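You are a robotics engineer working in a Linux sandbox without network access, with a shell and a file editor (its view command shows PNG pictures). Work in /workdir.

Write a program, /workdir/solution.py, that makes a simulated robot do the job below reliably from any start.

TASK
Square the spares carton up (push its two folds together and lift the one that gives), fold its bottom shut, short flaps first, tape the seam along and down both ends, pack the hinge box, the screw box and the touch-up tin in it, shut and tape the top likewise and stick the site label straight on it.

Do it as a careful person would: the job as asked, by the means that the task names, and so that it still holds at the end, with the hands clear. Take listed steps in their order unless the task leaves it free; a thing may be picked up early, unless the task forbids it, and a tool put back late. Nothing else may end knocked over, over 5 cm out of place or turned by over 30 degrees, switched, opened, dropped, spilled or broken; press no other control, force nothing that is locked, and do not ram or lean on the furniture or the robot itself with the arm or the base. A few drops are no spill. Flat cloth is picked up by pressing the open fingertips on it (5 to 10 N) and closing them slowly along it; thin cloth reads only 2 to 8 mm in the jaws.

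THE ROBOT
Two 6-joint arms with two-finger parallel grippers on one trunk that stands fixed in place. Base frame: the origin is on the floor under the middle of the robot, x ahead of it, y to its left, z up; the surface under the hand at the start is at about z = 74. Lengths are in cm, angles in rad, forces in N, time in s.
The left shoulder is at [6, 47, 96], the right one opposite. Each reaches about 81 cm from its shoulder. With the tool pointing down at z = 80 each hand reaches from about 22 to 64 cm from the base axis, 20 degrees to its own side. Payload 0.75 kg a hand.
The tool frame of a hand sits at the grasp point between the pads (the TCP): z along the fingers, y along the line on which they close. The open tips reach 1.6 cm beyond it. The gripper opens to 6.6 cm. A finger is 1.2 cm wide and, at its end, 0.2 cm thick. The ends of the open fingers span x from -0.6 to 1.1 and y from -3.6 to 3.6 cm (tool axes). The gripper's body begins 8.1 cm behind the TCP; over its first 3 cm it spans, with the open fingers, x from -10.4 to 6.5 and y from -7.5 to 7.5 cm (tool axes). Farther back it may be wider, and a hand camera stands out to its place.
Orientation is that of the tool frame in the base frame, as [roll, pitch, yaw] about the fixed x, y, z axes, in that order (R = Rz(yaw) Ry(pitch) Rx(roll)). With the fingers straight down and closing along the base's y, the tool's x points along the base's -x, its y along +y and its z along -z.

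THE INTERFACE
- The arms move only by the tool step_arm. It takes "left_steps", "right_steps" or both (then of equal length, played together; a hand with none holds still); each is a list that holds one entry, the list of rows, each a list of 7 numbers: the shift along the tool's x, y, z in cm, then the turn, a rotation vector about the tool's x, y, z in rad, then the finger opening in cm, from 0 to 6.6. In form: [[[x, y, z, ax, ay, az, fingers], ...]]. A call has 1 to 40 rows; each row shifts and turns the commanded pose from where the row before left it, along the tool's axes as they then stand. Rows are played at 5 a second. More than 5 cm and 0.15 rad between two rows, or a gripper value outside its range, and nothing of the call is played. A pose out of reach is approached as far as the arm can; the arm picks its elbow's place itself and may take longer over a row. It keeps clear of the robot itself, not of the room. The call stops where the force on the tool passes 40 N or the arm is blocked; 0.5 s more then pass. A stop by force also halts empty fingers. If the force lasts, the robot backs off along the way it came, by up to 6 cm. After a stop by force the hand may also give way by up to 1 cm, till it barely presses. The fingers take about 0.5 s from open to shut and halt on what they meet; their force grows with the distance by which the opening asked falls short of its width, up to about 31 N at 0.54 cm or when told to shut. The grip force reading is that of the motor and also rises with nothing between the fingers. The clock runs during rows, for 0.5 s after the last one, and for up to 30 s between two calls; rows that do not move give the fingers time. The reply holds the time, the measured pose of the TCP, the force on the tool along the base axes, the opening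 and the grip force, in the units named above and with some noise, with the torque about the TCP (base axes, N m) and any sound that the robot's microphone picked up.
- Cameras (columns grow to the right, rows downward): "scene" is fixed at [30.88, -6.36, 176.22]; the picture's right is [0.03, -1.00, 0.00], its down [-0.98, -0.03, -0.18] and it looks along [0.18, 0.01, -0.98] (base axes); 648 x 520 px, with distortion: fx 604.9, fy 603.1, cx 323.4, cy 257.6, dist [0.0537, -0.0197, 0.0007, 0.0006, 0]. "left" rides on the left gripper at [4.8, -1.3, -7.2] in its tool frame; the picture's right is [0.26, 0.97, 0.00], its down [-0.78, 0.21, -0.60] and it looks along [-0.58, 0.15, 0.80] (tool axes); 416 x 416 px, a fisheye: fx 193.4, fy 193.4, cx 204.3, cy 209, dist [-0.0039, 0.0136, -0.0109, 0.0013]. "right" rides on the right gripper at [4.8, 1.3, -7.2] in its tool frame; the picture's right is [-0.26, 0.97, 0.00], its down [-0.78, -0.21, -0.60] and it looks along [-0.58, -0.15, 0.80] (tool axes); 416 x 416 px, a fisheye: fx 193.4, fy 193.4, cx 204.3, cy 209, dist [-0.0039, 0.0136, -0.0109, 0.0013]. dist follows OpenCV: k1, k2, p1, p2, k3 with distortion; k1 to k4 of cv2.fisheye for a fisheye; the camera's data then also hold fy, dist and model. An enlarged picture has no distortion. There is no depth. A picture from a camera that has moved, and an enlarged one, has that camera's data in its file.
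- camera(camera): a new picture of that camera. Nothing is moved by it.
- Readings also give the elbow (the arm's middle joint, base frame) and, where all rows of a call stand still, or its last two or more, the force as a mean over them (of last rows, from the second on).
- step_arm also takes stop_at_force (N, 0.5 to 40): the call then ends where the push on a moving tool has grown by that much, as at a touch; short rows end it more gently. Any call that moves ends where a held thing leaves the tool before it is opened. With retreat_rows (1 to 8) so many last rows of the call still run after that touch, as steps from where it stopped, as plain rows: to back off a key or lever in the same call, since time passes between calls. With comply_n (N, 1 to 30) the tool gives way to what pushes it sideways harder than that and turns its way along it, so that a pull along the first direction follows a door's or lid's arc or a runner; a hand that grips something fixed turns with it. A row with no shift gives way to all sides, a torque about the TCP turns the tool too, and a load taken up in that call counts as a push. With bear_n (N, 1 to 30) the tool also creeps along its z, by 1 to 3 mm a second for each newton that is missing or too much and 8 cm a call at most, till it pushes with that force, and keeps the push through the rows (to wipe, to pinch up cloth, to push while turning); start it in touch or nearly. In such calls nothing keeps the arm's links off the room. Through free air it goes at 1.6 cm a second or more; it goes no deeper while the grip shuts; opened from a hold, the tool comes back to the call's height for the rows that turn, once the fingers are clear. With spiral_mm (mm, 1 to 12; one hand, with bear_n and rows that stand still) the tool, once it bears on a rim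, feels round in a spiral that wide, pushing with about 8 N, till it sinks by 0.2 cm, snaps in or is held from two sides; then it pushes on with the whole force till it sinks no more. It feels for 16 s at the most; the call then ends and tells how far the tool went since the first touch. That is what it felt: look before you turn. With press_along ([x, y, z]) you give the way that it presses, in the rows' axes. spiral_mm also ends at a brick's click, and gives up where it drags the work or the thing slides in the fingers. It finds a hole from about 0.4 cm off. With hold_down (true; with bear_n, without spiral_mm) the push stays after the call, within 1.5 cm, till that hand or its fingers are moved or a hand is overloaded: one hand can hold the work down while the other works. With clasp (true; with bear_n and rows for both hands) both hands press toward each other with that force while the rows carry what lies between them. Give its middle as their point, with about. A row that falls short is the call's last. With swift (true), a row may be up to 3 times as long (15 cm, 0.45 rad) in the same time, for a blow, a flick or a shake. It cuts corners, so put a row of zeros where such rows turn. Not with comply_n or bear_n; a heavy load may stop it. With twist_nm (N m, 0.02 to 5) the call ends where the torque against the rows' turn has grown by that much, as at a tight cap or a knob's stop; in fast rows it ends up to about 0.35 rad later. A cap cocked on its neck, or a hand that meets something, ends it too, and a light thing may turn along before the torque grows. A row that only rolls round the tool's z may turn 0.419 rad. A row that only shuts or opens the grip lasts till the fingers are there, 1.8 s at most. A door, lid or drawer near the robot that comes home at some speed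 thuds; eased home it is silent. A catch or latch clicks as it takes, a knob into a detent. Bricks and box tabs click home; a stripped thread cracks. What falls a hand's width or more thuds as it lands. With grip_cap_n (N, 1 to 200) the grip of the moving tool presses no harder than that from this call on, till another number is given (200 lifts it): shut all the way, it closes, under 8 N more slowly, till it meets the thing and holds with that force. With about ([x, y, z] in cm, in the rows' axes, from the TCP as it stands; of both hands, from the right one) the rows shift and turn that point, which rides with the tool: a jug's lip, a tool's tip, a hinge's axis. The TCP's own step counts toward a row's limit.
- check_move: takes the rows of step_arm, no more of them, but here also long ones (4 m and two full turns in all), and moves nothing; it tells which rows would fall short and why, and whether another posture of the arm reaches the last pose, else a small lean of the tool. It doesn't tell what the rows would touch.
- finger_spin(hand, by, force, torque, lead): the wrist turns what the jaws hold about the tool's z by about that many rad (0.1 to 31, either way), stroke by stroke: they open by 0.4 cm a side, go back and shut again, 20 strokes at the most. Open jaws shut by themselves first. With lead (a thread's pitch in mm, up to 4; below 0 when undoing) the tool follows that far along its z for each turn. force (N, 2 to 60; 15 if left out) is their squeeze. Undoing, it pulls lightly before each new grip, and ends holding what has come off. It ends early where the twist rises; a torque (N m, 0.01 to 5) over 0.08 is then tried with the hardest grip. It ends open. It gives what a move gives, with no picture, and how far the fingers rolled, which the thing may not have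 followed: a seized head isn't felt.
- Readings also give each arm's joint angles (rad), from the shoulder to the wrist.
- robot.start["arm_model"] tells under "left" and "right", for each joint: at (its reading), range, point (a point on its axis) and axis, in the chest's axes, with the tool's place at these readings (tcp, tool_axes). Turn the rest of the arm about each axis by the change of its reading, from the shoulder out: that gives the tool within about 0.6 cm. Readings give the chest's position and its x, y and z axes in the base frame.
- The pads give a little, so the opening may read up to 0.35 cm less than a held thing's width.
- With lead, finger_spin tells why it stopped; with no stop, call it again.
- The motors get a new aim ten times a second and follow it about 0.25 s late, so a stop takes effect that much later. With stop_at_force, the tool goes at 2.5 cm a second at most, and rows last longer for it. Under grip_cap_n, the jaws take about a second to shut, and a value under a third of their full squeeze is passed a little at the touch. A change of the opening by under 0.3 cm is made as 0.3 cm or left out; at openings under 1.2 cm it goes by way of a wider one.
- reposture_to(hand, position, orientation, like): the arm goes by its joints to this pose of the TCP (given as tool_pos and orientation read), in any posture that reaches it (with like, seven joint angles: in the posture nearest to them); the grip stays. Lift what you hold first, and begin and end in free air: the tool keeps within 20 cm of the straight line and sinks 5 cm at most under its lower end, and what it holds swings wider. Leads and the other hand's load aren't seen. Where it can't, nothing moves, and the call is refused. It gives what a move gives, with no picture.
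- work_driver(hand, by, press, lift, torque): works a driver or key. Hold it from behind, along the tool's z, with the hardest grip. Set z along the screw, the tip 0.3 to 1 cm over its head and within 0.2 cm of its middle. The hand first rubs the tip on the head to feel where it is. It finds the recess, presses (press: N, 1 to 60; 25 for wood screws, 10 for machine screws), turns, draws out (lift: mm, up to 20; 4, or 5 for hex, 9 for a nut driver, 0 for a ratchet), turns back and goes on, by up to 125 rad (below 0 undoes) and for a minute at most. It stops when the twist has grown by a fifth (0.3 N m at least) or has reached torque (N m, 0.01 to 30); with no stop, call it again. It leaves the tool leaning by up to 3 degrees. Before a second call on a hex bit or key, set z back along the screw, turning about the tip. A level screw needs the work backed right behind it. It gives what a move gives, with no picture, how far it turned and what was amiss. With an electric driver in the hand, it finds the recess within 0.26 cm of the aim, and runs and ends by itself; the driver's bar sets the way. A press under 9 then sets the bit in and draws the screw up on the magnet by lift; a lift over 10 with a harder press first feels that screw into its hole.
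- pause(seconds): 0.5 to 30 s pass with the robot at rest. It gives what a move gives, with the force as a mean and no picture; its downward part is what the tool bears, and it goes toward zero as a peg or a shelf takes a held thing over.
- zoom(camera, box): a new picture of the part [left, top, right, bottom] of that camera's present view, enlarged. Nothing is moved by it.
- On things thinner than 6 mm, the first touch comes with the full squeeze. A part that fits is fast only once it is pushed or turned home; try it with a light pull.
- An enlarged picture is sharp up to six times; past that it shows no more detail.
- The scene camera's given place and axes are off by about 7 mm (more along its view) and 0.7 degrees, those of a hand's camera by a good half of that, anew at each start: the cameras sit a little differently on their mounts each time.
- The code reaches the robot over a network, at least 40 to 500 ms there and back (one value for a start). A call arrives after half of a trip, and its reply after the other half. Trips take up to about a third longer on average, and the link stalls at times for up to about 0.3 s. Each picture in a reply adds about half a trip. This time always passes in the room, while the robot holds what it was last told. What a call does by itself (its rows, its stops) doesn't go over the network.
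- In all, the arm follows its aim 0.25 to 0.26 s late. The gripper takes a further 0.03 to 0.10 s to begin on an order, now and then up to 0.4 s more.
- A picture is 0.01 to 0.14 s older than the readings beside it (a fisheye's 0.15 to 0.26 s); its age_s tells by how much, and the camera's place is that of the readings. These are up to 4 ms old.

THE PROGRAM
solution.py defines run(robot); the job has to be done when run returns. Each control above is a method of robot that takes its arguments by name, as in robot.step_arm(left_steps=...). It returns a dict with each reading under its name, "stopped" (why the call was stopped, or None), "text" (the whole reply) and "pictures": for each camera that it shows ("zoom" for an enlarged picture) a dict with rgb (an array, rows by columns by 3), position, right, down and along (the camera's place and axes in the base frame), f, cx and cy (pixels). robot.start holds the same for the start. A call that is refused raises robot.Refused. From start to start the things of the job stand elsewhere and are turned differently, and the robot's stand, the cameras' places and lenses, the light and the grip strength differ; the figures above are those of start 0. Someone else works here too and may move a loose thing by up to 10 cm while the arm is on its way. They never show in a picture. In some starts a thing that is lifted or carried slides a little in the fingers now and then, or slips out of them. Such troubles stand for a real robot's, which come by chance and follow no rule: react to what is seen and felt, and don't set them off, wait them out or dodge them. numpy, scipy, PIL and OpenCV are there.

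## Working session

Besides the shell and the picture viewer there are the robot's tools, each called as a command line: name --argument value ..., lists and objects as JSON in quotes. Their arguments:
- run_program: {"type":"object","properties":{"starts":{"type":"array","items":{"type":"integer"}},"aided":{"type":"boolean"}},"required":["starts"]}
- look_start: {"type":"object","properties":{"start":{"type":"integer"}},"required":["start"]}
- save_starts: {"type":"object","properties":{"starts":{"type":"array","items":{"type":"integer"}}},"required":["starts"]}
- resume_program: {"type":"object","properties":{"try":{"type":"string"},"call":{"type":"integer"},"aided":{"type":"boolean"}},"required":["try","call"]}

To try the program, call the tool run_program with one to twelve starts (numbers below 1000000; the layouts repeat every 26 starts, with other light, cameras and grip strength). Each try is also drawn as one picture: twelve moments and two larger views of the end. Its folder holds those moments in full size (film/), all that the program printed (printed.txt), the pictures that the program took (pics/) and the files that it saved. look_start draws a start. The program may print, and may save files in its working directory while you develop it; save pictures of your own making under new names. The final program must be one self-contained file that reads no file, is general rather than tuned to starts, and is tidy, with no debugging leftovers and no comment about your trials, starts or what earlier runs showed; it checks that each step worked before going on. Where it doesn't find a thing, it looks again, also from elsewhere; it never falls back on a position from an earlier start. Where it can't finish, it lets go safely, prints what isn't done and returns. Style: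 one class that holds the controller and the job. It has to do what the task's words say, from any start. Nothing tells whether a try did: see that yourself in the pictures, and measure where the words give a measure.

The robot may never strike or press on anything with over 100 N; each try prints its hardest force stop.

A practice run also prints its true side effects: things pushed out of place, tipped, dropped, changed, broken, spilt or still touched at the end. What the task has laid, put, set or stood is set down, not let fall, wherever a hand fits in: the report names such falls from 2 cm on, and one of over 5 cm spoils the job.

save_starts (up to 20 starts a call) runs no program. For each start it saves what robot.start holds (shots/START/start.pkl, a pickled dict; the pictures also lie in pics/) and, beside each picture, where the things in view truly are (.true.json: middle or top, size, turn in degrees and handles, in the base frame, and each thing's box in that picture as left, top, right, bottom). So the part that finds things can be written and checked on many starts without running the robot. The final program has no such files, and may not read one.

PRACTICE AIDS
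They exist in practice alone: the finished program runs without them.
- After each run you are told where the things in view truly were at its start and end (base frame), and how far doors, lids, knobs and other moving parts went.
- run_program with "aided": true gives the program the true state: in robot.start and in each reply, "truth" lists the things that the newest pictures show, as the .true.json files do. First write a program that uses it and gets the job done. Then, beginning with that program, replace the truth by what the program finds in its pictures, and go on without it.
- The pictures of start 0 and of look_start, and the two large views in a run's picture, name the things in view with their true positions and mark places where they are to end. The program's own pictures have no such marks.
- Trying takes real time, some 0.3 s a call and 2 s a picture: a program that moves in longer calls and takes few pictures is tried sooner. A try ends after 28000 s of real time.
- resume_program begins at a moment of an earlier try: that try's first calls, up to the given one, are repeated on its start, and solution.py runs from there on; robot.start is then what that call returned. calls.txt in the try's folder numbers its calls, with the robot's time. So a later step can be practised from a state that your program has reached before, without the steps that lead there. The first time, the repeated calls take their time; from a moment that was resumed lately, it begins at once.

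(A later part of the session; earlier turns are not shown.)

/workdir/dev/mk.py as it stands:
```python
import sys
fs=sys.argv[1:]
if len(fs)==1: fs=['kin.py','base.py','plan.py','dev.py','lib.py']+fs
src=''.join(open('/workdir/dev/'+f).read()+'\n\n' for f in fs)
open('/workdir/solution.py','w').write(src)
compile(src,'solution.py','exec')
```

```bash
cd /workdir/src; cat 40_motion.py 45_planning.py
```

```text
class Packer:
    """Drives the two soft arms in true space, looks at the work and does the job."""

    def __init__(self, robot):
        self.robot, self.now = robot, robot.start
        self.errors = {'left': np.zeros(18), 'right': np.zeros(18), 'scene': np.zeros(6), 'known': np.zeros(6)}
        self.q = {h: self.joints(h) for h in HANDS}
        self.sent = {h: pose(self.reading(h)[:3, 3], DOWN) for h in HANDS}
        self.jaw = {h: 6.6 for h in HANDS}
        self.trail = {h: np.zeros(6) for h in HANDS}
        self.push = {h: np.zeros(3) for h in HANDS}
        self.load = {h: NO_LOAD for h in HANDS}
        self.obstacles, self.planned = dict(STAND), {}
        self.grey, self.spots, self.stations = {}, {}, {}
        self.edges, self.zone, self.grip_on_gun, self.grip_on_label = None, np.zeros((0, 4)), None, None
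        self.state, self.possible, self.in_hand, self.latest, self.heard = 'flat', (), None, [], []
        self.rest, self.random = dict.fromkeys(HANDS, REST), np.random.default_rng(0)

    # ------------------------------------------------------------ readings

    def call(self, name, **arguments):
        try:
            reply = getattr(self.robot, name)(**arguments)
        except self.robot.Refused as refusal:
            raise RuntimeError(f'{name} was refused: {refusal}')
        if 'left_tool_pos' in reply:
            self.now = reply
        self.heard += re.findall(r'\w+', ' '.join(re.findall('heard: (.*)', reply['text'])))
        return reply

    def reading(self, hand):
        return pose(self.now[hand + '_tool_pos'], Rotation.from_euler('xyz', self.now[hand + '_orientation']).as_matrix())

    def motors(self, hand):
        rough = np.delete(self.now[hand + '_joint angles'], 2)
        return ik_near(hand, self.reading(hand), rough)[0] if abs(rough[4]) > 0.1 and rough[2] > 0.3 else rough

    def joints(self, hand):
        return self.motors(hand) + self.errors[hand][:6]

    def place(self, hand, q):
        return footing(hand, self.errors[hand]) @ fk(hand, q)

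    def tool(self, hand):
        return self.place(hand, self.joints(hand))

    def aim(self, hand):
        return self.place(hand, self.q[hand])

    def width(self, hand):
        return self.now[hand + '_gripper_width']

    # ------------------------------------------------------------ moving

    def room(self, hand, q):
        """How far the nearest joint is from its stop."""
        motors = q - self.errors[hand][:6]
        return min((motors - LIMITS[:, 0]).min(), (LIMITS[:, 1] - motors).min())

    def posture(self, hand, T, flipped=False, near=None):
        T = inv(footing(hand, self.errors[hand])) @ T
        q, spare = ik(hand, T, flipped) if near is None else ik_near(hand, T, near)
        if spare < 0.3 or self.room(hand, q) < 0.03:
            raise RuntimeError(f'the {hand} hand cannot reach {T[:3, 3].round()}')
        return q

    def rows(self, keys, pushes, speed):
        """For each hand, rows of joint angles and push that run through its key poses (straight) or key postures."""
        paths = {h: [np.r_[self.q[h], self.push[h]]] for h in keys}
        for i in range(max(map(len, keys.values()))):
            count, excess = 1, 2
            while excess > 1.001:
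                parts, excess = {}, 0
                for h in keys:
                    goal, q, push = keys[h][min(i, len(keys[h]) - 1)], paths[h][-1][:6], paths[h][-1][6:]
                    qs = [q]
                    for t in np.arange(1, count + 1) / count:
                        qs.append(q + (goal - q) * t if goal.ndim == 1 else self.posture(h, blend(self.place(h, q), goal, t), near=qs[-1]))
                    final = fk(h, qs[-1])[:3, :3].T @ pushes[h][min(i, len(pushes[h]) - 1)] if h in pushes else push
                    parts[h] = np.hstack([qs, np.linspace(push, final, count + 1)])[1:]
                    excess = max(excess, norm(final - push) / count / 2.5)
                    for a, b in zip(qs, qs[1:]):
                        step, turn = apart(fk(h, a), fk(h, b))
                        excess = max(excess, step / min(speed / 5, 3.8), turn / min(speed / 60, 0.115), np.abs(b - a).max() / 0.2)
                if count > 300:
                    raise RuntimeError('a path runs through a singular posture')
                count = max(count + 1, math.ceil(count * excess))
            for h in keys:
                paths[h] += list(parts[h])
        return paths

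    def order(self, hand, row, change):
        """The pose to ask for so that the soft arm comes to rest at the row's joint angles with the row's push."""
        q, load = row[:6], self.load[hand]
        self.trail[hand] = np.clip(self.trail[hand] + change[:6] / 0.003, -1, 1)
        down = TRAIL_DOWN + np.eye(6)[1] * 0.028 * max(0.0, math.sin(q[1] + CRANK + 0.1))
        friction = self.trail[hand] * np.where(self.trail[hand] > 0, TRAIL_UP, down)
        bend = give(hand, q, row[6:], load['point']) + give(hand, q, load['weight'] * fk(hand, q)[2, :3], load['middle'])
        return fk(hand, q - self.errors[hand][:6] + bend + friction)

    def move(self, left=None, right=None, speed=18.0, jaws=None, push=None, wait=0, steady=False, **options):
        """Moves through poses or postures; push gives the force that each hand is to exert at each of them.

        A steady move does not help the joints over their friction where they turn back, as that makes the hand hop.
        """
        keys = {h: [k] if isinstance(k, np.ndarray) else list(k) for h, k in zip(HANDS, (left, right)) if k is not None}
        pushes = {h: np.atleast_2d(force) for h, force in (push or {}).items()}
        for h in [*(jaws or {}), *pushes]:
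            keys.setdefault(h, [self.q[h]])
        paths = {h: path + path[-1:] * wait for h, path in self.rows(keys, pushes, speed).items()}
        self.jaw.update(jaws or {})
        total = min(map(len, paths.values())) - 1
        for first in range(0, total, 40):
            last = min(total, first + 40)
            orders, steps = {h: [self.sent[h]] for h in paths}, {h + '_steps': [[]] for h in paths}
            for (h, path), i in itertools.product(paths.items(), range(first, last)):
                A, B = orders[h][-1], self.order(h, path[i + 1], (path[i + 1] - path[i]) * (not steady))
                step, turn = apart(A, B)
                orders[h].append(blend(A, B, 1 / max(1, step / 4.95, turn / 0.149)))
                D = inv(A) @ orders[h][-1]
                steps[h + '_steps'][0].append(np.r_[D[:3, 3], rotvec(D[:3, :3]), self.jaw[h]].tolist())
            reply = self.call('step_arm', **steps, **options)
            if reply['stopped'] or 'out of reach' in reply['text']:
                self.catch_up(reply['text'], orders)
                raise RuntimeError('a move ended early: ' + (reply['stopped'] or 'out of reach'))
            for h, path in paths.items():
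                self.sent[h], self.q[h], self.push[h] = orders[h][-1], path[last][:6], path[last][6:]

    def catch_up(self, text, orders):
        """Finds out where the commands stand after a call that ended early."""
        for h in HANDS:
            here = self.reading(h)
            if 'now the measured one' in text:
                self.sent[h] = here
            elif h in orders:
                way = [blend(A, B, t) for A, B in zip(orders[h], orders[h][1:]) for t in np.linspace(0, 1, 11)]
                self.sent[h] = min(way, key=lambda T: np.dot(apart(T, here), (1, 3)))
            else:
                continue
            self.q[h], self.push[h] = self.joints(h), np.zeros(3)

    def grip(self, hands, width, **options):
        self.move(jaws={h: width for h in hands}, wait=3, **options)

    def relax(self, *hands):
        self.move(push={h: np.zeros(3) for h in hands})

    def settle(self, *hands):
        """In free air: takes what the hands are off their aim out of the moves that follow."""
        for h in hands:
            self.sent[h] = self.reading(h) @ inv(fk(h, self.q[h] - self.errors[h][:6])) @ self.sent[h]

    def reposture(self, hand, q):
        """Goes by the joints, as a wrist has to in order to flip over."""
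        motors = q - self.errors[hand][:6]
        T = fk(hand, motors)
        reply = self.call('reposture_to', hand=hand, position=T[:3, 3].tolist(), like=np.insert(motors, 2, 0).tolist(),
                          orientation=Rotation.from_matrix(T[:3, :3]).as_euler('xyz').tolist())
        if reply['stopped']:
            self.catch_up(reply['text'], {hand: [self.reading(hand)] * 2})
            raise RuntimeError('a move ended early: ' + reply['stopped'])
        self.sent[hand], self.q[hand] = T, q

    # ------------------------------------------------------------ finding a free way

    def balls(self, hand, q, jaw=None, load=None):
        T, elbow, wrist = links(hand, q)
        own = np.vstack([hand_balls(hand, self.jaw[hand] if jaw is None else jaw), (load or self.load[hand])['balls']])
        forearm = np.column_stack([np.linspace(wrist, elbow, 8), np.full(8, 3.6)])
        return carried(footing(hand, self.errors[hand]), np.vstack([carried(T, own), forearm]))

    def route(self, hand, goal, jaw, margin=2.5):
        """Postures up to the goal that keep clear of everything known, less so only near a tight start or end."""
        start, other = self.q[hand], self.balls(OTHER[hand], self.q[OTHER[hand]])
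        low, high = LIMITS.T + self.errors[hand][:6] + [[0.1], [-0.1]]
        (low if goal[4] > 0 else high)[4] = math.copysign(0.25, goal[4])

        def body(q):
            return self.balls(hand, q, jaw)

        def distances(balls):
            return np.array([gap_between(balls, other)] + [gap(balls, o) for o in self.obstacles.values()])

        def dip(q):
            return abs(fk(hand, q)[2, 2])

        load, ends = self.load[hand], [(body(q), distances(body(q)) - 0.25) for q in (start, goal)]
        steepest, weakest = max(load['dip'], dip(start) + 0.04, dip(goal) + 0.04), min(0, strength(hand, start, load['weight']))

        def free(q):
            balls = body(q)
            need = np.min([slack + 0.2 * norm((balls - end)[:, :3]).max() for end, slack in ends], axis=0)
            return np.all(distances(balls) >= np.minimum(need, margin)) and strength(hand, q, load['weight']) > weakest and dip(q) <= steepest

        def clear(a, b):
            count = math.ceil((norm((body(a) - body(b))[:, :3]).max() + 5 * np.abs(a - b).max()) / 1.5) + 1
            return all(free(a + (b - a) * i / count) for i in sorted(range(1, count + 1), key=lambda i: i * 0.618 % 1))

        def tree(q):
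            T = fk(hand, q)
            ways = [[q]]
            for step in (-4 * T[:3, 2], -8 * T[:3, 2], 6 * Z, 12 * Z, 22 * Z, 8 * Z - 5 * T[:3, 2],
                         8 * unit(shoulder(hand) - T[:3, 3]) - 8 * T[:3, 2]):
                out, spare = ik_near(hand, shifted(T, step), q)
                if spare > 1 and np.all(out > low) and np.all(out < high) and clear(q, out):
                    ways.append([q, out])
            return ways

        def shortcut(way):
            if len(way) == 1:
                return []
            i = next(i for i in range(len(way) - 1, 0, -1) if i == 1 or clear(way[0], way[i]))
            return [way[i]] + shortcut(way[i:])

        if clear(start, goal):
            return [goal]
        trees, random = (tree(start), tree(goal)), self.random
        for a, b in sorted(itertools.product(*trees), key=lambda pair: np.abs(pair[0][-1] - pair[1][-1]) @ SWEEP):
            if clear(a[-1], b[-1]):
                return shortcut(a + b[::-1])
        for i in range(1500):
            aim = np.clip(start + random.random() * (goal - start) + random.normal(0, 0.25 + i / 1500, 6), low, high)
            way = min(trees[i % 2], key=lambda w: np.abs(w[-1] - aim) @ SWEEP)
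            new = way[-1] + (aim - way[-1]) * min(1, 25 / (np.abs(way[-1] - aim) @ SWEEP))
            if clear(way[-1], new):
                trees[i % 2].append(way + [new])
                for rest in sorted(trees[1 - i % 2], key=lambda w: np.abs(w[-1] - new) @ SWEEP)[:2]:
                    if clear(new, rest[-1]):
                        return shortcut((way + [new] + rest[::-1])[::-1 if i % 2 else 1])
        raise RuntimeError(f'no free way for the {hand} hand')

    def travel(self, hand, goal, jaw=None, **options):
        """Goes through free air to a pose or posture, round all that is known."""
        goal = goal if goal.ndim == 1 else self.posture(hand, goal)
        jaw = self.jaw[hand] if jaw is None else jaw
        if goal[4] * self.q[hand][4] < 0:
            roll, bend = (goal + self.q[hand])[[3, 5]] / 2, 0.3 * np.sign(goal[4])
            self.travel(hand, np.array([0.35, -0.6, 2.1, roll[0], -bend, roll[1]]), jaw)
            self.reposture(hand, np.array([0.35, -0.6, 2.1, roll[0], bend, roll[1]]))
        self.move(**{hand: self.route(hand, goal, max(jaw, self.jaw[hand]))}, jaws={hand: jaw}, wait=1, **options)
        self.settle(hand)


    # ------------------------------------------------------------ planning

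    def trace(self, script):
        """Follows a script on paper: the postures for its free steps, what each pose has to spare (cm) and the balls that it sweeps."""
        postures, spares, swept = {}, [], []
        for hand in HANDS:
            runs, jaw, load = [], self.jaw[hand], self.load[hand]
            for number, step in enumerate(script):
                jaw, poses = step.get('jaws', {}).get(hand, jaw), step.get(hand, [])
                for T in [poses] if isinstance(poses, np.ndarray) else poses:
                    load = step.get('load', load)
                    if step.get('free') or not runs:
                        runs.append((number, []))
                    runs[-1][1].append((inv(footing(hand, self.errors[hand])) @ T, jaw, load))
            for number, run in runs:
                qs, spare = self.chain(hand, [T for T, _, _ in run], 0)
                if min(spare) < 1:
                    qs, spare = max((qs, spare), self.chain(hand, [T for T, _, _ in run], 1), key=lambda option: np.minimum(option[1], 1).sum())
                postures[number] = qs[0]
                for room, q, (_, jaw, load) in zip(spare, qs, run):
                    swept.append(self.balls(hand, q, jaw, load))
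                    spares.append(min(room, strength(hand, q, load['weight']), gap(swept[-1][:HAND_BALLS], STAND['plate']) + 0.9))
        for points in (step['passes'] for step in script if 'passes' in step):
            swept.append(np.column_stack([points, np.zeros(len(points))]))
        return postures, spares, swept

    def chain(self, hand, poses, flipped):
        qs, spare = [ik(hand, poses[0], flipped)[0]], []
        for T in poses:
            q, reach = ik_near(hand, T, qs[-1])
            qs.append(q)
            bend = (q[4] - np.array([0, self.errors[hand][4]])) * (-1 if flipped else 1)
            wrist = min(np.interp(bend.min(), (-2, 0.07, 0.14, 0.27, 2), (-40, 0.6, 1.3, 2, 40)), 2.5 * (math.pi - abs(q[3] - qs[-2][3])))
            spare.append(min(reach + 0.3, 25 * self.room(hand, q), wrist))
        return qs[1:], spare

    def margins(self, script, names):
        """All that a script has to spare: in reach, which weighs most, from these obstacles and on the table's top."""
        _, spares, swept = self.trace(script)
        starts, balls = np.cumsum([0] + [len(b) for b in swept[:-1]]), np.vstack(swept)
        clear = np.min([gaps(balls, obstacle) for name, obstacle in (self.obstacles | self.planned).items() if name in names], axis=0)
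        support = [step['rests'][:, 0].min() - self.edges[0] + 3.5 for step in script if 'rests' in step]
        return np.r_[np.minimum(spares, 4 * np.array(spares) - 4.4), np.minimum.reduceat(clear, starts), support]

    def arrange(self, script, usual):
        """The values (x, y, yaw, ...) near the usual ones that leave the script most room."""
        def values(x):
            return np.array(usual) + (x - 10) * np.array([2, 2, 4, 2, 2, 2])[:len(x)]

        def shortfalls(x):
            return np.r_[np.maximum(0, 2 - self.margins(script(values(x)), FIXED)) ** 1.5, 0.1 * (x - 10)]
        results = []
        for first in ((0, 0), (-2, -2), (0, -3), (-1, 2), (0, 4)):
            results.append(least_squares(shortfalls, 10 + np.pad(first, (0, len(usual) - 2)), diff_step=0.003, x_scale=0.1,
                                         xtol=0.003, ftol=0.02, max_nfev=12))
            if results[-1].fun.max() < 2.5:
                break
        return values(min(results, key=lambda result: result.cost).x)

    def choose(self, script, options, names):
        """The first of the options that leaves the script room enough, else the one that leaves most; and that room."""
        best = (math.inf,)
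        for option in options:
            margins = self.margins(script(*option), names)
            if margins.min() > 0.8:
                return option, margins.min()
            best = min(best, ((np.maximum(0, 1.5 - margins) ** 6).sum(), option, margins.min()), key=lambda entry: entry[0])
        return best[1:]

    def best(self, script, options, names=('plate', 'label', 'leaflet')):
        return script(*self.choose(script, options, names)[0])

    def play(self, script, first=0, last=None):
        """Carries out a script, or this part of it."""
        postures, spares, _ = self.trace(script)
        if min(spares, default=1) < 0.6:
            raise RuntimeError('the work is out of reach')
        shifts, self.heard = dict.fromkeys(HANDS, 0 * Z), []
        for number, step in list(enumerate(script))[first:last]:
            hand = 'left' if 'left' in step else 'right'
            self.load[hand] = step.get('load', self.load[hand])
            if step.get('free'):
                jaw = step.get('jaws', self.jaw)[hand]
                if jaw != self.jaw[hand] or np.abs(postures[number] - self.q[hand]) @ SWEEP > 5:
                    self.travel(hand, postures[number], jaw)
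            else:
                self.move(**{key: [shifted(T, shifts[key]) for T in np.reshape(value, (-1, 4, 4))] if key in HANDS else value
                             for key, value in step.items() if key not in REMARKS})
            self.settle(*step.get('settle', ()))
            for hand in step.get('feel', ()):
                shifts[hand] = (self.tool(hand) - self.aim(hand))[2, 3] * Z
                if shifts[hand][2] > 0.4:
                    raise RuntimeError(f'the {hand} hand did not come down to the table')
            if any(not 0.05 < self.width(hand) < 0.9 for hand in step.get('holding', ())):
                raise RuntimeError('a flap is not in the jaws')
            if step.get('sound') == 'rip':
                shifts['right'] = self.coax(script[number - 1], step, shifts['right'])
            elif step.get('sound') and step['sound'] not in self.heard:
                raise RuntimeError('the tape did not ' + step['sound'])

    def lag(self, force):
        """How far the gun's roller is off its place along the carton, as this push prises the jaws open."""
        R = self.tool('right')[:3, :3]
        way = np.cross(R[:, 0], R @ self.load['right']['point']) * max(0, self.width('right') - 2.2) / 2.05
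        return -np.sign(way @ force) * (way - (way @ unit(force)) * unit(force))

    def coax(self, before, step, shift):
        """Till the tape is heard to take, rolls over the last stretch again, harder and farther to each side; gives the shift to go on with."""
        T, force = step['right'], step['push']['right']
        start, across = before['right'] if 'sound' in before else T, (T @ inv(self.grip_on_gun))[:3, 2]
        first = aside = shift @ across
        for gain, more in ((1.2, 0), (1.25, 0), (1.25, 1.1), (1.25, -1.1), (1.5, 0), (1.5, 1.5), (1.5, -1.5)):
            if 'rip' in self.heard:
                break
            gain, aside = gain if self.width('right') < 2.3 else 1, first + more
            old, shift = shift, aside * across - self.lag(force)
            way = [shifted(T, old), shifted(start, aside * across - 0.5 * unit(force)), shifted(start, shift), shifted(blend(start, T, 1.2), shift)]
            self.move(right=way, push={'right': np.outer((0, 0, gain, gain), force)}, speed=5)
        if 'rip' not in self.heard:
            raise RuntimeError('the tape does not take')
        self.heard = []
        return aside * across - self.lag(force)
```

```bash
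cd /workdir/src; sed -n 1,250p 60_job.py
```

```text
    # ------------------------------------------------------------ making room

    def plan(self):
        """Chooses where on this bench each part of the work is done."""
        def shutting(state, spot):
            rim, later = placed(spot, RIM[state]), placed(spot + DRIFT[state], RIM[state])
            return [*tucking(rim, RESTING[state]), *closing(later), *taping(state, spot + DRIFT[state], gun_grip(), 141, NEAR[state]),
                    dict(rests=footprint(spot), passes=hull(placed(spot), 18, 0)), *(labelling(later, label_grip()) if state == 'upright' else ())]

        def starting(state, spot):
            return creasing(state, np.r_[spot[:3], 90]) + carrying(state, spot, at['shut', state], 1.2)

        def filling(spot):
            return packing('hinge box', spot)[:3] + packing('screw box', spot)[:3]
        at = self.stations
        for name, script, usual in (
                (('shut', 'inverted'), lambda spot: shutting('inverted', spot), (42, -11, 160)),
                (('shut', 'upright'), lambda spot: shutting('upright', spot), (44, -10, 158)),
                ('square', lambda v: squaring(v[:3], v[3]), (44.5, np.clip(self.spots['flat'][1], -14, -6), 0, 1)),
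                (('crease', 'inverted'), lambda v: standing_up(np.r_[at['square'][:3], 76], v[3:], v[:3])[4:] + starting('inverted', v),
                 (39, -2, 90, 38, -2, 1)),
                ('flip', lambda spot: sliding(at['shut', 'inverted'], spot) + flipping(spot, spot), (40, -10, 175)),
                (('crease', 'upright'), lambda spot: carrying('upright', at['flip'], spot, 1.2) + filling(spot) + starting('upright', spot), (40, -2, 90))):
            at[name] = self.arrange(script, usual)
            self.reserve(script(at[name]))
        self.planned['packing'] = block(placed(at['crease', 'upright']), [27, 20, 40])

    def reserve(self, script):
        """Adds what a script sweeps near the table to the zone that is kept free of the goods."""
        balls = np.vstack([self.zone, *self.trace(script)[2]])
        self.zone = balls[balls[:, 2] - balls[:, 3] < TABLE + 7]

    def serves(self, spot, station, script, slack):
        """Whether a script that is planned for a station can be played at this spot with no more than this loss of room."""
        here, there = (self.margins(script(place), FIXED) for place in (spot, station))
        return change(spot, station) < 1 or abs(spot[2] - station[2]) < 8 and np.all(here > np.minimum(there, 1.8) - slack)

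    def make_room(self, script=()):
        """Sets aside the goods that lie in the way of the work, this script included, or where the carton would keep the hand from them."""
        def in_the_way(name):
            return gap(self.zone, self.obstacles[name]) < 1.5 or self.best_hold(name, True, ('plate', 'label', 'packing'))[1] < 0.3
        self.reserve(script)
        for _ in range(6):
            crowding = list(filter(in_the_way, GOODS))
            if not crowding:
                return
            name = max(crowding, key=lambda name: min(1, self.best_hold(name, False)[1]))
            self.park(name, self.pick(name, False))
        raise RuntimeError('the goods are still in the way')

    def free_spot(self, name, hold):
        """A free spot, not far off, for the thing in the left hand."""
        def worth(spot):
            outline = app(placed(spot), ring)
            balls = np.column_stack([outline, np.zeros(len(outline))])
            room = min(outline[:, 0].min() - self.edges[0], self.edges[1] - outline[:, 1].max(),
                       gap(self.zone, bulk(name, spot)) - 1.5, gap(balls, self.planned['packing']) - 8,
                       *(gap(balls, self.obstacles[other]) - 2 for other in ('label', 'carton', *GOODS) if other in self.obstacles))
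            return min(room, 2.5) - 0.02 * norm((spot - self.spots[name])[:2])
        ring = np.array(list(itertools.product((-0.5, 0, 0.5), (-0.5, 0.5), [0.5]))) * GOODS[name]
        spots = [np.array(spot) for spot in itertools.product(np.arange(self.edges[0] + 4, 62, 2), np.arange(self.edges[1] - 4.5, 12, -2), (0, 90))]
        options = [(spot + [0, 0, turn],) for spot in sorted(spots, key=worth, reverse=True)[:15] for turn in (0, 180)]
        return self.choose(lambda spot: parking(name, spot, hold), options, self.obstacles.keys() - {'table'})[0][0]

    def best_hold(self, name, to_pack, names=None):
        """The hold on one of the goods and the way to lift it that keep clear of all else, and the room that they leave."""
        spot, length = self.spots[name], GOODS[name][0]
        away = -2.5 * Rz(self.spots['label'][2])[:, 0]
        turns = sorted(range(0, 360, 30) if name == 'tin' else (0, 180), key=lambda turn: abs(wrap(spot[2] + turn + 20)))
        alongs = [0] if name == 'tin' else np.array((0.7, 0.4, 1) if to_pack else (0, 1, -1)) * 0.35 * (length - 5)
        styles = itertools.product((0, 16, -16), (0 * away, away), alongs, [PITCH] if to_pack else [0, 19, 35], turns)
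        options = [(goods_hold(along, turn, pitch), draw, tilt) for tilt, draw, along, pitch, turn in styles]
        return self.choose(functools.partial(taking, name, spot), options, names or self.obstacles.keys() - {'table', name})

    def pick(self, name, to_pack):
        """Takes one of the goods with the left hand; gives the hand's pose in the thing's frame."""
        script = self.approach(name, lambda: taking(name, self.spots[name], *self.best_hold(name, to_pack)[0]), 'left')
        self.play(script, 1, 4)
        self.check_width(name)
        hold = self.best_hold(name, to_pack)[0][0] @ inv(self.aim('left')) @ self.tool('left')
        del self.obstacles[name]
        self.in_hand, self.load['left'] = (name, hold), goods_load(name, hold)
        self.play(script[4:])
        return hold

    def check_width(self, name):
        if abs(self.width('left') - GOODS[name][1] - 0.05) > 0.6:
            raise RuntimeError(f'the {name} is not in the jaws')

    def put(self, name, script):
        try:
            self.play(script, 0, 3)
            self.check_width(name)
            if (self.tool('left') - self.aim('left'))[2, 3] > 1.3:
                raise RuntimeError(f'the {name} did not come down to its place')
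        except RuntimeError:
            if self.tool('left')[2, 3] < script[0]['left'][2, 3] - 2:
                self.move(left=script[0]['left'], speed=8)
            raise
        self.leave(*self.in_hand)
        self.play(script, 3)

    def leave(self, name, hold):
        """Notes that the thing which the left hand carried now lies under that hand."""
        T, self.in_hand = self.tool('left') @ inv(hold), None
        self.note(name, np.r_[T[:2, 3], math.degrees(math.atan2(T[1, 0], T[0, 0]))])

    def park(self, name, hold):
        self.put(name, parking(name, self.free_spot(name, hold), hold))
        self.find(name, [self.look('left')], 5)

    # ------------------------------------------------------------ making up the carton

    def bring_flat(self):
        """Brings the flat carton to where both hands can square it."""
        def direct(spot):
            return self.best(functools.partial(dragging, spot, station), DRAGS, FIXED)

        def by_way_of(step):
            via = self.spots['flat'] + step
            return dragging(self.spots['flat'], via, {'right': (0, -9, 1.3)}) + direct(via)

        def script():
            spot, steps = self.spots['flat'], direct(self.spots['flat'])
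            if self.margins(steps, ('label', 'gun')).min() > -1.5 or change(spot, station) < 4:
                return steps
            return self.best(by_way_of, [(6 * Rz(heading)[0],) for heading in range(0, 360, 45)], FIXED)[:4]
        station, aside = self.stations['square'][:3], self.stations['square'][3]
        for slack in np.linspace(0.7, 1.6, 7):
            if self.serves(self.locate('flat'), station, lambda spot: squaring(spot, aside), slack):
                return
            self.make_room(script())
            self.play(self.approach('flat', script))
            self.note('flat', station)
            self.withdraw()
        raise RuntimeError('the flat carton does not follow the hands')

    def lever(self):
        """Pushes the folds together and lifts the right one. Pushed too low, it does not give; too high, the pad slips over it."""
        def span():
            return norm(app(self.tool('left'), [0.6, 0, 1.6]) - app(self.tool('right'), BLADE))
        height = 1.0
        for _ in range(8):
            self.bring_flat()
            self.make_room(squaring(self.spots['flat'], self.stations['square'][3]))
            self.play(self.approach('flat', lambda: squeezing(self.spots['flat'], height)))
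            spot, shut = self.spots['flat'], span()
            if shut > 39.5:
                self.play(levering(spot))
                if 37.8 < span() < shut - 0.9:
                    return np.r_[spot, 35]
                self.play(lowering(spot), 0, 1)
            height += 0.11 if span() > 39.5 else -0.14
            self.play(lowering(spot), 1)
            self.withdraw()
        raise RuntimeError('the flat carton does not give')

    def square_up(self):
        def script():
            steps = propping(self.spots['lying'])
            if self.margins(steps, FIXED).min() < -0.8:
                raise RuntimeError('there is no room for the hands by the half open carton')
            return steps
        if self.state == 'lying' and self.spots['lying'][3] < 12:
            self.note('flat', self.spots['lying'][:3])
        if self.state == 'flat':
            spot = self.lever()
        elif self.spots['lying'][3] > 55:
            return
        else:
            self.play(self.approach('lying', script))
            spot = self.spots['lying']
        aside = self.choose(squaring, [(spot[:3], aside) for aside in range(13)], FIXED)[0][1]
        if self.transform(raising(spot, aside), 'lying', np.r_[beside(spot, aside)[:3], 75])[3] < 55:
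            raise RuntimeError('the carton did not stay open')

    def transform(self, script, state, spot):
        """Plays a script that is to leave the carton in another state at this spot, and finds it there."""
        self.spots[state], self.possible = spot, (self.state, state)
        self.play(script)
        self.note(state, spot)
        self.withdraw()
        if self.identify() != state:
            raise RuntimeError(f'the carton is still {self.state}')
        return self.spots[state]

    def review(self, state, spot):
        """Takes the hands away and finds the carton, which should now be in this state at this spot."""
        self.note(state, spot)
        self.withdraw()
        return self.locate(state)

    def inspect(self, along, across):
        """Finds the shut carton with the right hand's camera aimed at this point of its lid."""
        self.travel('right', self.above('right', app(placed(self.spots[self.state], RIM[self.state]), [along, across, 0])), 6.6)
        return self.locate(self.state)

    def stand_up(self):
        def script():
            return standing_up(self.spots['lying'], turn, station)
        home, station = self.stations['square'][:3], self.stations['crease', 'inverted']
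        if self.state == 'lying':
            for slack in (0.5, 0.8, 1.1):
                if abs(self.spots['lying'][1] - home[1]) < 1.5 or self.serves(self.spots['lying'], home, gripping, slack):
                    break
                self.play(self.approach('lying', lambda: shoving(self.spots['lying'], home)))
                self.review('lying', np.r_[home, self.spots['lying'][3]])
            turn = self.arrange(lambda turn: standing_up(self.spots['lying'], turn, station)[4:], station[3:])
            self.transform(self.approach('lying', script), 'inverted', np.r_[station[:3], 90, 0, 0, 0, 0])

    def carry(self, purpose):
        """Brings the open carton to its station for this purpose."""
        state, station = self.state, self.stations[purpose, self.state]
        for tolerance in (1, 1.3, 2):
            if change(self.spots[state], station) < tolerance:
                return
            self.play(self.approach(state, lambda: carrying(state, self.spots[state], station, 1.2)))
            self.review(state, np.r_[station[:3], self.spots[state][3:]])
        raise RuntimeError('the carton does not stay where it is put')

    def fold_shorts(self):
        state = self.state
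        self.carry('crease')
        self.play(self.approach(state, lambda: creasing(state, self.spots[state])))
        spot = self.review(state, np.r_[self.spots[state][:4], [RESTING[state]] * 2, self.spots[state][6:]])
        points = [app(flap(placed(spot, RIM[state]), i, RESTING[state]), [along, 0, 4]) for i in (0, 1) for along in (-3, 0, 3)]
        self.confirm('lit card', points, 'the short flaps did not stay down')

    def fold_longs(self):
        """Folds the long flaps over the short ones; the left hand goes on holding them."""
        state = self.state
        if self.spots[state][7] < 20:
            self.carry('shut')
            self.play(self.approach(state, lambda: tucking(placed(self.spots[state], RIM[state]), RESTING[state])))
            if self.locate(state, np.r_[self.spots[state][:4], 82, 82, 0, 30])[7] < 20:
                raise RuntimeError('the first long flap did not go over the short ones')
        spot = self.spots[state]
        self.note(state, np.r_[spot[:6], 25, 40])
        self.play(self.best(closing, itertools.product([placed(spot, RIM[state])], (45, 37, 30), (0, 15, -15))))
        self.note(state, np.r_[spot[:3], [90] * 5])
        self.find_seam()

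    def find_seam(self):
        state = self.state
        rim = placed(self.inspect(-6, 2), RIM[state])
        self.confirm('lit card', app(rim, [(x, y, 0) for x in (-2, 0) for y in (-2, -1, 1, 2)]), 'the long flaps are not shut')
        plain, across, turn = max(self.seam(view, rim) for view in self.latest if view['camera'] != 'left')
        if plain > 2:
            self.note(state, self.spots[state] + np.r_[across * rim[:2, 1], turn, [0] * 5])
```

```bash
cd /workdir/src; sed -n 251,454p 60_job.py; cat 90_run.py mk.py st.sh dryall.sh dry.py x_job.py
```

```text
    def turn_over(self):
        def script(spot):
            return flipping(spot, station)
        station = self.stations['flip']
        if self.state == 'inverted':
            for slack in (0.8, 1, 1.2):
                if self.serves(self.spots['inverted'], station, script, slack):
                    break
                self.play(self.approach('inverted', lambda: sliding(self.spots['inverted'], station)))
                self.review('inverted', np.r_[station, [90] * 5])
            self.make_room(script(self.spots['inverted']))
            self.transform(self.approach('inverted', lambda: script(self.spots['inverted'])), 'upright', np.r_[station, 90, 0, 0, 0, 0])

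    def pack(self, name):
        if np.any(np.abs(app(inv(placed(self.spots['upright'])), placed(self.spots[name])[:3, 3])) > (11, 7.5, 1)):
            self.carry('crease')
            hold = self.pick(name, True)
            self.put(name, self.approach('upright', lambda: packing(name, self.spots['upright'], hold[2, 3])))
        del self.obstacles[name]

    # ------------------------------------------------------------ tape and label

    def take_gun(self):
        steps = self.approach('gun', lambda: self.best(fetching, itertools.product([self.spots['gun']], TWISTS, ROLLS), NEAR_GUN), 'right')
        self.play(steps, 1, 4)
        if not 1.6 < self.width('right') < 2.6:
            raise RuntimeError('the gun is not in the jaws')
        del self.obstacles['gun']
        self.grip_on_gun = gun_grip()
        self.play(steps, 4)

    def check_grip(self):
        """Sees how the gun now sits in the right hand."""
        views = [self.look('right'), self.look('scene')]
        T = gun_grip() @ inv(self.tool('right'))
        views[0]['arms'], views[1]['arms'] = np.zeros((0, 4)), carried(T, views[1]['arms'][:-len(GUN_BALLS) - 8])
        for view in views:
            view.update(mount=T @ self.eye(view), camera='known')
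        spots, shares = max((self.fit(views, {'slip': (0, 0, swing)}, (1.2, 0.7, 0.4, 0.2, 0.15)) for swing in (-14, -6, 1, 8, 16, 28)),
                            key=lambda result: result[1]['slip'])
        if shares['slip'] < 0.3 or not 1.6 < self.width('right') < 2.6:
            raise RuntimeError('the gun has slipped')
        self.grip_on_gun = inv(slipped(spots['slip'])) @ gun_grip()
        self.load['right'] = gun_load(self.grip_on_gun)

    def lay_gun_down(self):
        options = [(self.spots['gun'] + [0, 0, turn], self.grip_on_gun, roll) for turn in TWISTS for roll in (*ROLLS, 0)]
        option = self.choose(returning, options, NEAR_GUN)[0]
        self.play(returning(*option))
        self.note('gun', option[0])

    def tape(self):
        styles = sorted(itertools.product(range(142, 112, -4), range(9, 31, 3), (0, 4, 8)), key=lambda style: np.dot(style, (-1, 1, 2)))
        self.move(push={'left': -26 * Z})
        self.take_gun()
        for last in (1, None):
            self.check_grip()
            self.play(self.best(functools.partial(taping, self.state, self.spots[self.state], self.grip_on_gun), styles), 0, last)

    def shut(self):
        self.fold_longs()
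        self.attempt(self.tape, self.find_seam, ['right'])

    def put_gun_back(self):
        if self.load['right']['weight']:
            self.check_grip()
            self.lay_gun_down()
        self.withdraw()
        if not (self.taped(self.locate(self.state)) or self.taped(self.inspect(0, 0))):
            raise RuntimeError('the tape is not on the seam')

    def taped(self, spot):
        """Whether one of the latest views shows a browner band along the seam of the carton at this spot."""
        points = app(placed(spot, RIM[self.state]), grid(np.arange(-11, 12), (-1.2, 1.2, -5, 5), 0))
        for view in self.latest:
            maps, weights = self.overhead([view], points, ['rosy'])
            contrast = (maps['rosy'] @ (0.5, 0.5, -0.5, -0.5))[weights[0].min(axis=1) > 1]
            if len(contrast) > 7 and np.median(contrast) > 0.022:
                return True
        return False

    def clear_feeder(self):
        """Chooses how to take the label, and draws the carton aside if it is in the way of that."""
        def sequel(turn, step):
            return drawing(start, start + step) * bool(step.any()) + labelling(placed(start + step, RIM['upright']), label_grip(turn))

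        def roomy(turn, step):
            return gap(swept[turn], bulk('upright', start + step)) > min(3, 1 + norm(step))
        peels = {turn: peeling(self.spots['label'], label_grip(turn)) for turn in (-15, -30, -45)}
        rooms = {turn: min(0.8, self.margins(script, ['plate']).min()) for turn, script in peels.items()}
        swept = {turn: np.vstack(self.trace(peels[turn])[2]) for turn in peels if rooms[turn] == max(rooms.values())}
        steps = np.pad(list(itertools.product(range(-8, 9, 2), range(-26, 1, 2))), ((0, 0), (0, 6)))
        options = sorted(itertools.product(swept, steps), key=lambda option: norm(option[1]) - 0.6 * option[0])
        for _ in range(4):
            start = self.spots['upright']
            (turn, step), _ = self.choose(sequel, (option for option in options if roomy(*option)), FIXED)
            if not step.any():
                return label_grip(turn)
            self.play(self.approach('upright', lambda: drawing(self.spots['upright'], start + step)))
            self.review('upright', start + step)
        raise RuntimeError('the carton is still in front of the feeder')

    def peel_label(self):
        if self.load['left'] is not LABEL_LOAD:
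            self.grip_on_label = self.clear_feeder()
            steps = self.approach('label', lambda: peeling(self.spots['label'], self.grip_on_label))
            self.play(steps, 0, 4)
            if self.width('left') > 0.35:
                raise RuntimeError('the jaws have caught the feeder')
            self.play(steps, 4)
            if self.seek('label', self.spots['label'], [self.look('scene')])[0] > 0.55:
                self.load['left'] = NO_LOAD
                raise RuntimeError('the label is still on its feeder')

    def stick_label(self):
        def script():
            return labelling(placed(self.spots['upright'], RIM['upright']), self.grip_on_label)
        if self.load['left'] is LABEL_LOAD:
            self.inspect(-4, -5)
            self.play(self.approach('upright', script), 0, 2)
            for _ in range(3):
                error = self.label_error('hanging label', LABEL_START, self.looks('upright'))
                if change(error, (0, 0, 0)) < 0.5:
                    break
                self.grip_on_label = inv(placed(error, 0)) @ self.grip_on_label
                self.play(script(), 1, 2)
            self.play(script(), 2)
        self.withdraw('left')
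        self.play(smoothing(placed(self.spots['upright'], RIM['upright'])))
        self.inspect(-4, -3)
        if change(self.label_error('stuck label', LABEL_START + 1.6 * X, self.latest), (0, 0, 0)) > 2:
            print('The label is on the carton, but not straight.')
        self.withdraw()

    def label_error(self, name, place, views):
        """How far the label's near edge is off this place on the lid, and how far it is turned against the seam."""
        carton = self.spots['upright']
        frame = placed(carton) @ pose(place)
        spots, shares = max((self.fit(views, {name: np.r_[frame[:2, 3], carton[2] + turn]}, (2, 1.2, 0.7, 0.4, 0.3)) for turn in (180, 165, 195, 150, 210)),
                            key=lambda result: result[1][name])
        if shares[name] < 0.3:
            raise RuntimeError('the label is not over the carton')
        return np.r_[app(inv(frame), [*spots[name][:2], 0])[:2], wrap(spots[name][2] - carton[2] - 180)]

    # ------------------------------------------------------------ the whole job

    def let_go(self, hands):
        """Frees the hands from the work; what they carry is put down first."""
        self.relax(*hands)
        loaded = [hand for hand in hands if self.load[hand]['weight'] and self.width(hand) > 1.2]
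        empty = [hand for hand in hands if hand not in loaded and self.load[hand] is not LABEL_LOAD]
        self.load.update(dict.fromkeys(empty, NO_LOAD))
        dropped = self.in_hand if 'left' in empty else None
        if dropped:
            self.leave(*dropped)
        self.move(jaws={hand: np.clip(self.width(hand) + 1, 3, 6.6) if hand in empty else self.jaw[hand] for hand in hands}, wait=2)
        for hand in hands:
            with contextlib.suppress(RuntimeError):
                self.move(**{hand: shifted(back(self.aim(hand), 3), 3 * Z)}, speed=8)
            if hand == 'left' and hand in loaded:
                self.park(*self.in_hand)
            elif hand in loaded:
                with contextlib.suppress(RuntimeError):
                    self.check_grip()
                self.lay_gun_down()
            self.withdraw(hand)
        if dropped:
            self.find(dropped[0], [self.look('scene')])

    def attempt(self, step, check, hands=HANDS, tries=5):
        """Does a step; after a mishap it frees these hands, checks how things stand and starts the step anew."""
        for number in range(tries):
            try:
                if number:
                    self.let_go(hands)
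                if number and self.stations:
                    check()
                return step()
            except RuntimeError as mishap:
                if number == tries - 1:
                    raise
                self.report(mishap)

    def report(self, mishap):
        print(f'Trying again, as {mishap}.')

    def work(self):
        steps = [('look the bench over', self.survey), ('plan the work', self.plan), ('make room', self.make_room),
                 ('square the carton up', self.square_up), ('stand it bottom up', self.stand_up),
                 ('fold the short bottom flaps', self.fold_shorts), ('shut and tape the bottom', self.shut),
                 ('lay the gun aside', self.put_gun_back), ('turn the carton over', self.turn_over),
                 *((f'pack the {name}', functools.partial(self.pack, name)) for name in GOODS),
                 ('fold the short top flaps', self.fold_shorts), ('shut and tape the top', self.shut), ('put the gun back', self.put_gun_back),
                 ('peel the label off', self.peel_label), ('stick it on', self.stick_label)]
        for number, (_, step) in enumerate(steps):
            try:
                self.attempt(step, self.identify)
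            except Exception as mishap:
                print(f'Stopping, as {mishap}. Not done: {", ".join(what for what, _ in steps[number:])}.')
                with contextlib.suppress(RuntimeError):
                    self.let_go(HANDS)
                return
        print('The carton is packed, taped and labelled.')


def run(robot):
    Packer(robot).work()
"""mk.py [x_file]: no argument builds the final program; with one, the development build."""
import sys,glob,os
os.chdir(os.path.dirname(os.path.abspath(__file__)))
fs=sorted(glob.glob('[1-8]*.py'))+(['dev_overlay.py',sys.argv[1]] if len(sys.argv)>1 else ['90_run.py'])
src=''.join(open(f).read() for f in fs)
compile(src,'solution.py','exec'); open('/workdir/solution.py','w').write(src)
#!/bin/bash
# st.sh RUN_DIR|- STATE_NAME FIRST LAST : build the dev program resuming from a saved state
cd /workdir/src; s=None; [ "$1" != - ] && s="'/workdir/runs/$1/$2.pkl'" && grep "^== $2 " ../runs/$1/log.txt
sed -i "s|^STATE, FIRST, LAST = .*|STATE, FIRST, LAST = $s, $3, $4|" x_job.py; python3 mk.py x_job.py
#!/bin/bash
cd /workdir/src; export OMP_NUM_THREADS=1; a=(); b=(); n=0
for i in ${@:-$(seq 0 25)}; do ((n++%2)) && b+=($i) || a+=($i); done
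timeout 560 python3 dry.py ${a[@]} >/tmp/o1 2>&1 & timeout 560 python3 dry.py ${b[@]} >/tmp/o2 2>&1; wait
cat /tmp/o1 /tmp/o2 | awk '/^[0-9]+ [0-9]+ s cpu/{h=$1; n++; next} {if(h!=""){printf "\n%s:",h; h=""}; printf "%s",$0} END{print "\n" n " run"}' | sed -e 's/  */ /g' -e 's/tight //g' -e 's/:[0-9][0-9]* / /g' | cut -c1-${W:-300}
"""Whole job on a stand-in robot with perception stubbed: python3 dry.py LAYOUTS (uses ../solution.py dev build)."""
import sys,os,pickle,time,traceback,numpy as np
sys.path.insert(0,'/workdir/src'); import fake
LAY=pickle.load(open('/workdir/layouts.pkl','rb'))
src=compile(open('/workdir/solution.py').read(),'solution.py','exec')
for i in map(int,sys.argv[1:]):
    os.makedirs(f'/tmp/dry/{i}',exist_ok=True); os.chdir(f'/tmp/dry/{i}')
    if os.path.exists('log.txt'): os.remove('log.txt')
    G={'__name__':'solution'}; exec(src,G); Dev=G['Dev']; G['STIFFNESS']=G['STIFFNESS']*1e4; G['TRAIL_UP']=G['TRAIL_UP']*0; G['TRAIL_DOWN']=G['TRAIL_DOWN']*0
    class Dry(Dev):
        def survey(s):
            sp,(f,l)=LAY[i]
            f=20.7 if i in (16,19) else 35.7 if i in (12,13,24) else 30.7 if i in (0,20,25) else 25.7
            if i==1: l=48
            s.edges=(f,l)
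            for n,v in sp.items(): s.note(n,v)
            s.withdraw()
        def check_grip(s): pass
        def look(s,c): return {'camera':c}
        def seam(s,*a): return (0,0,0)
        def find(s,n,*a,**k): s.note(n,s.spots[n]); return True
        def seek(s,n,*a,**k): return (1 if n==s.state else 0), s.spots[n]
        def call(s,name,**k):
            r=Dev.call(s,name,**k); s.heard+=['rip','snap']; return r
        def width(s,h):
            if s.jaw[h]>0: return s.jaw[h]
            f=sys._getframe(1)
            if f.f_code.co_name=='check_width': return G['GOODS'][f.f_locals['name']][1]
            return 2.2 if f.f_code.co_name=='take_gun' or s.load[h]['weight'] else 0.25
        def confirm(s,*a): pass
        def taped(s,*a): return True
        def shows(s,*a): return 0
        def label_error(s,*a): return np.zeros(3)
    if os.path.exists('/workdir/src/dry_extra.py'): exec(open('/workdir/src/dry_extra.py').read())
    G['Dev']=Dry; G['STATE'],G['FIRST'],G['LAST'],G['PEEK']=None,0,99,False; G['print']=lambda *a,**k: print(*a,**k) if k else None
    f=fake.Fake(G,pickle.load(open(f'/workdir/shots/{i}/start.pkl','rb'))); t=time.time()
    G['run'](f)
    bad=[l.strip()[:230] for l in open('log.txt') if l.startswith(('FAILED','TROUBLE','  tight'))]
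    bad=list(dict.fromkeys(bad))
    print(i,round(f.t),'s cpu',round(time.time()-t),*['\n    '+x for x in bad],flush=True)

REPLAN, PEEK = False, True


def run(robot):
    import traceback
    b = Dev(robot, STATE)
    if STATE and FIRST > 1 and REPLAN: b.plan(); log(b.stations)
    if STATE and STATE.endswith('t.pkl') and STATE[-6].isdigit(): b.fold_longs = lambda: b.__dict__.pop('fold_longs')
    try:
        b.work()
    except KeyboardInterrupt:
        pass
    except Exception as e:
        log('FAILED', repr(e), [(t.name, t.lineno) for t in traceback.extract_tb(e.__traceback__)][1:])


STATE, FIRST, LAST = None, 0, 99
```

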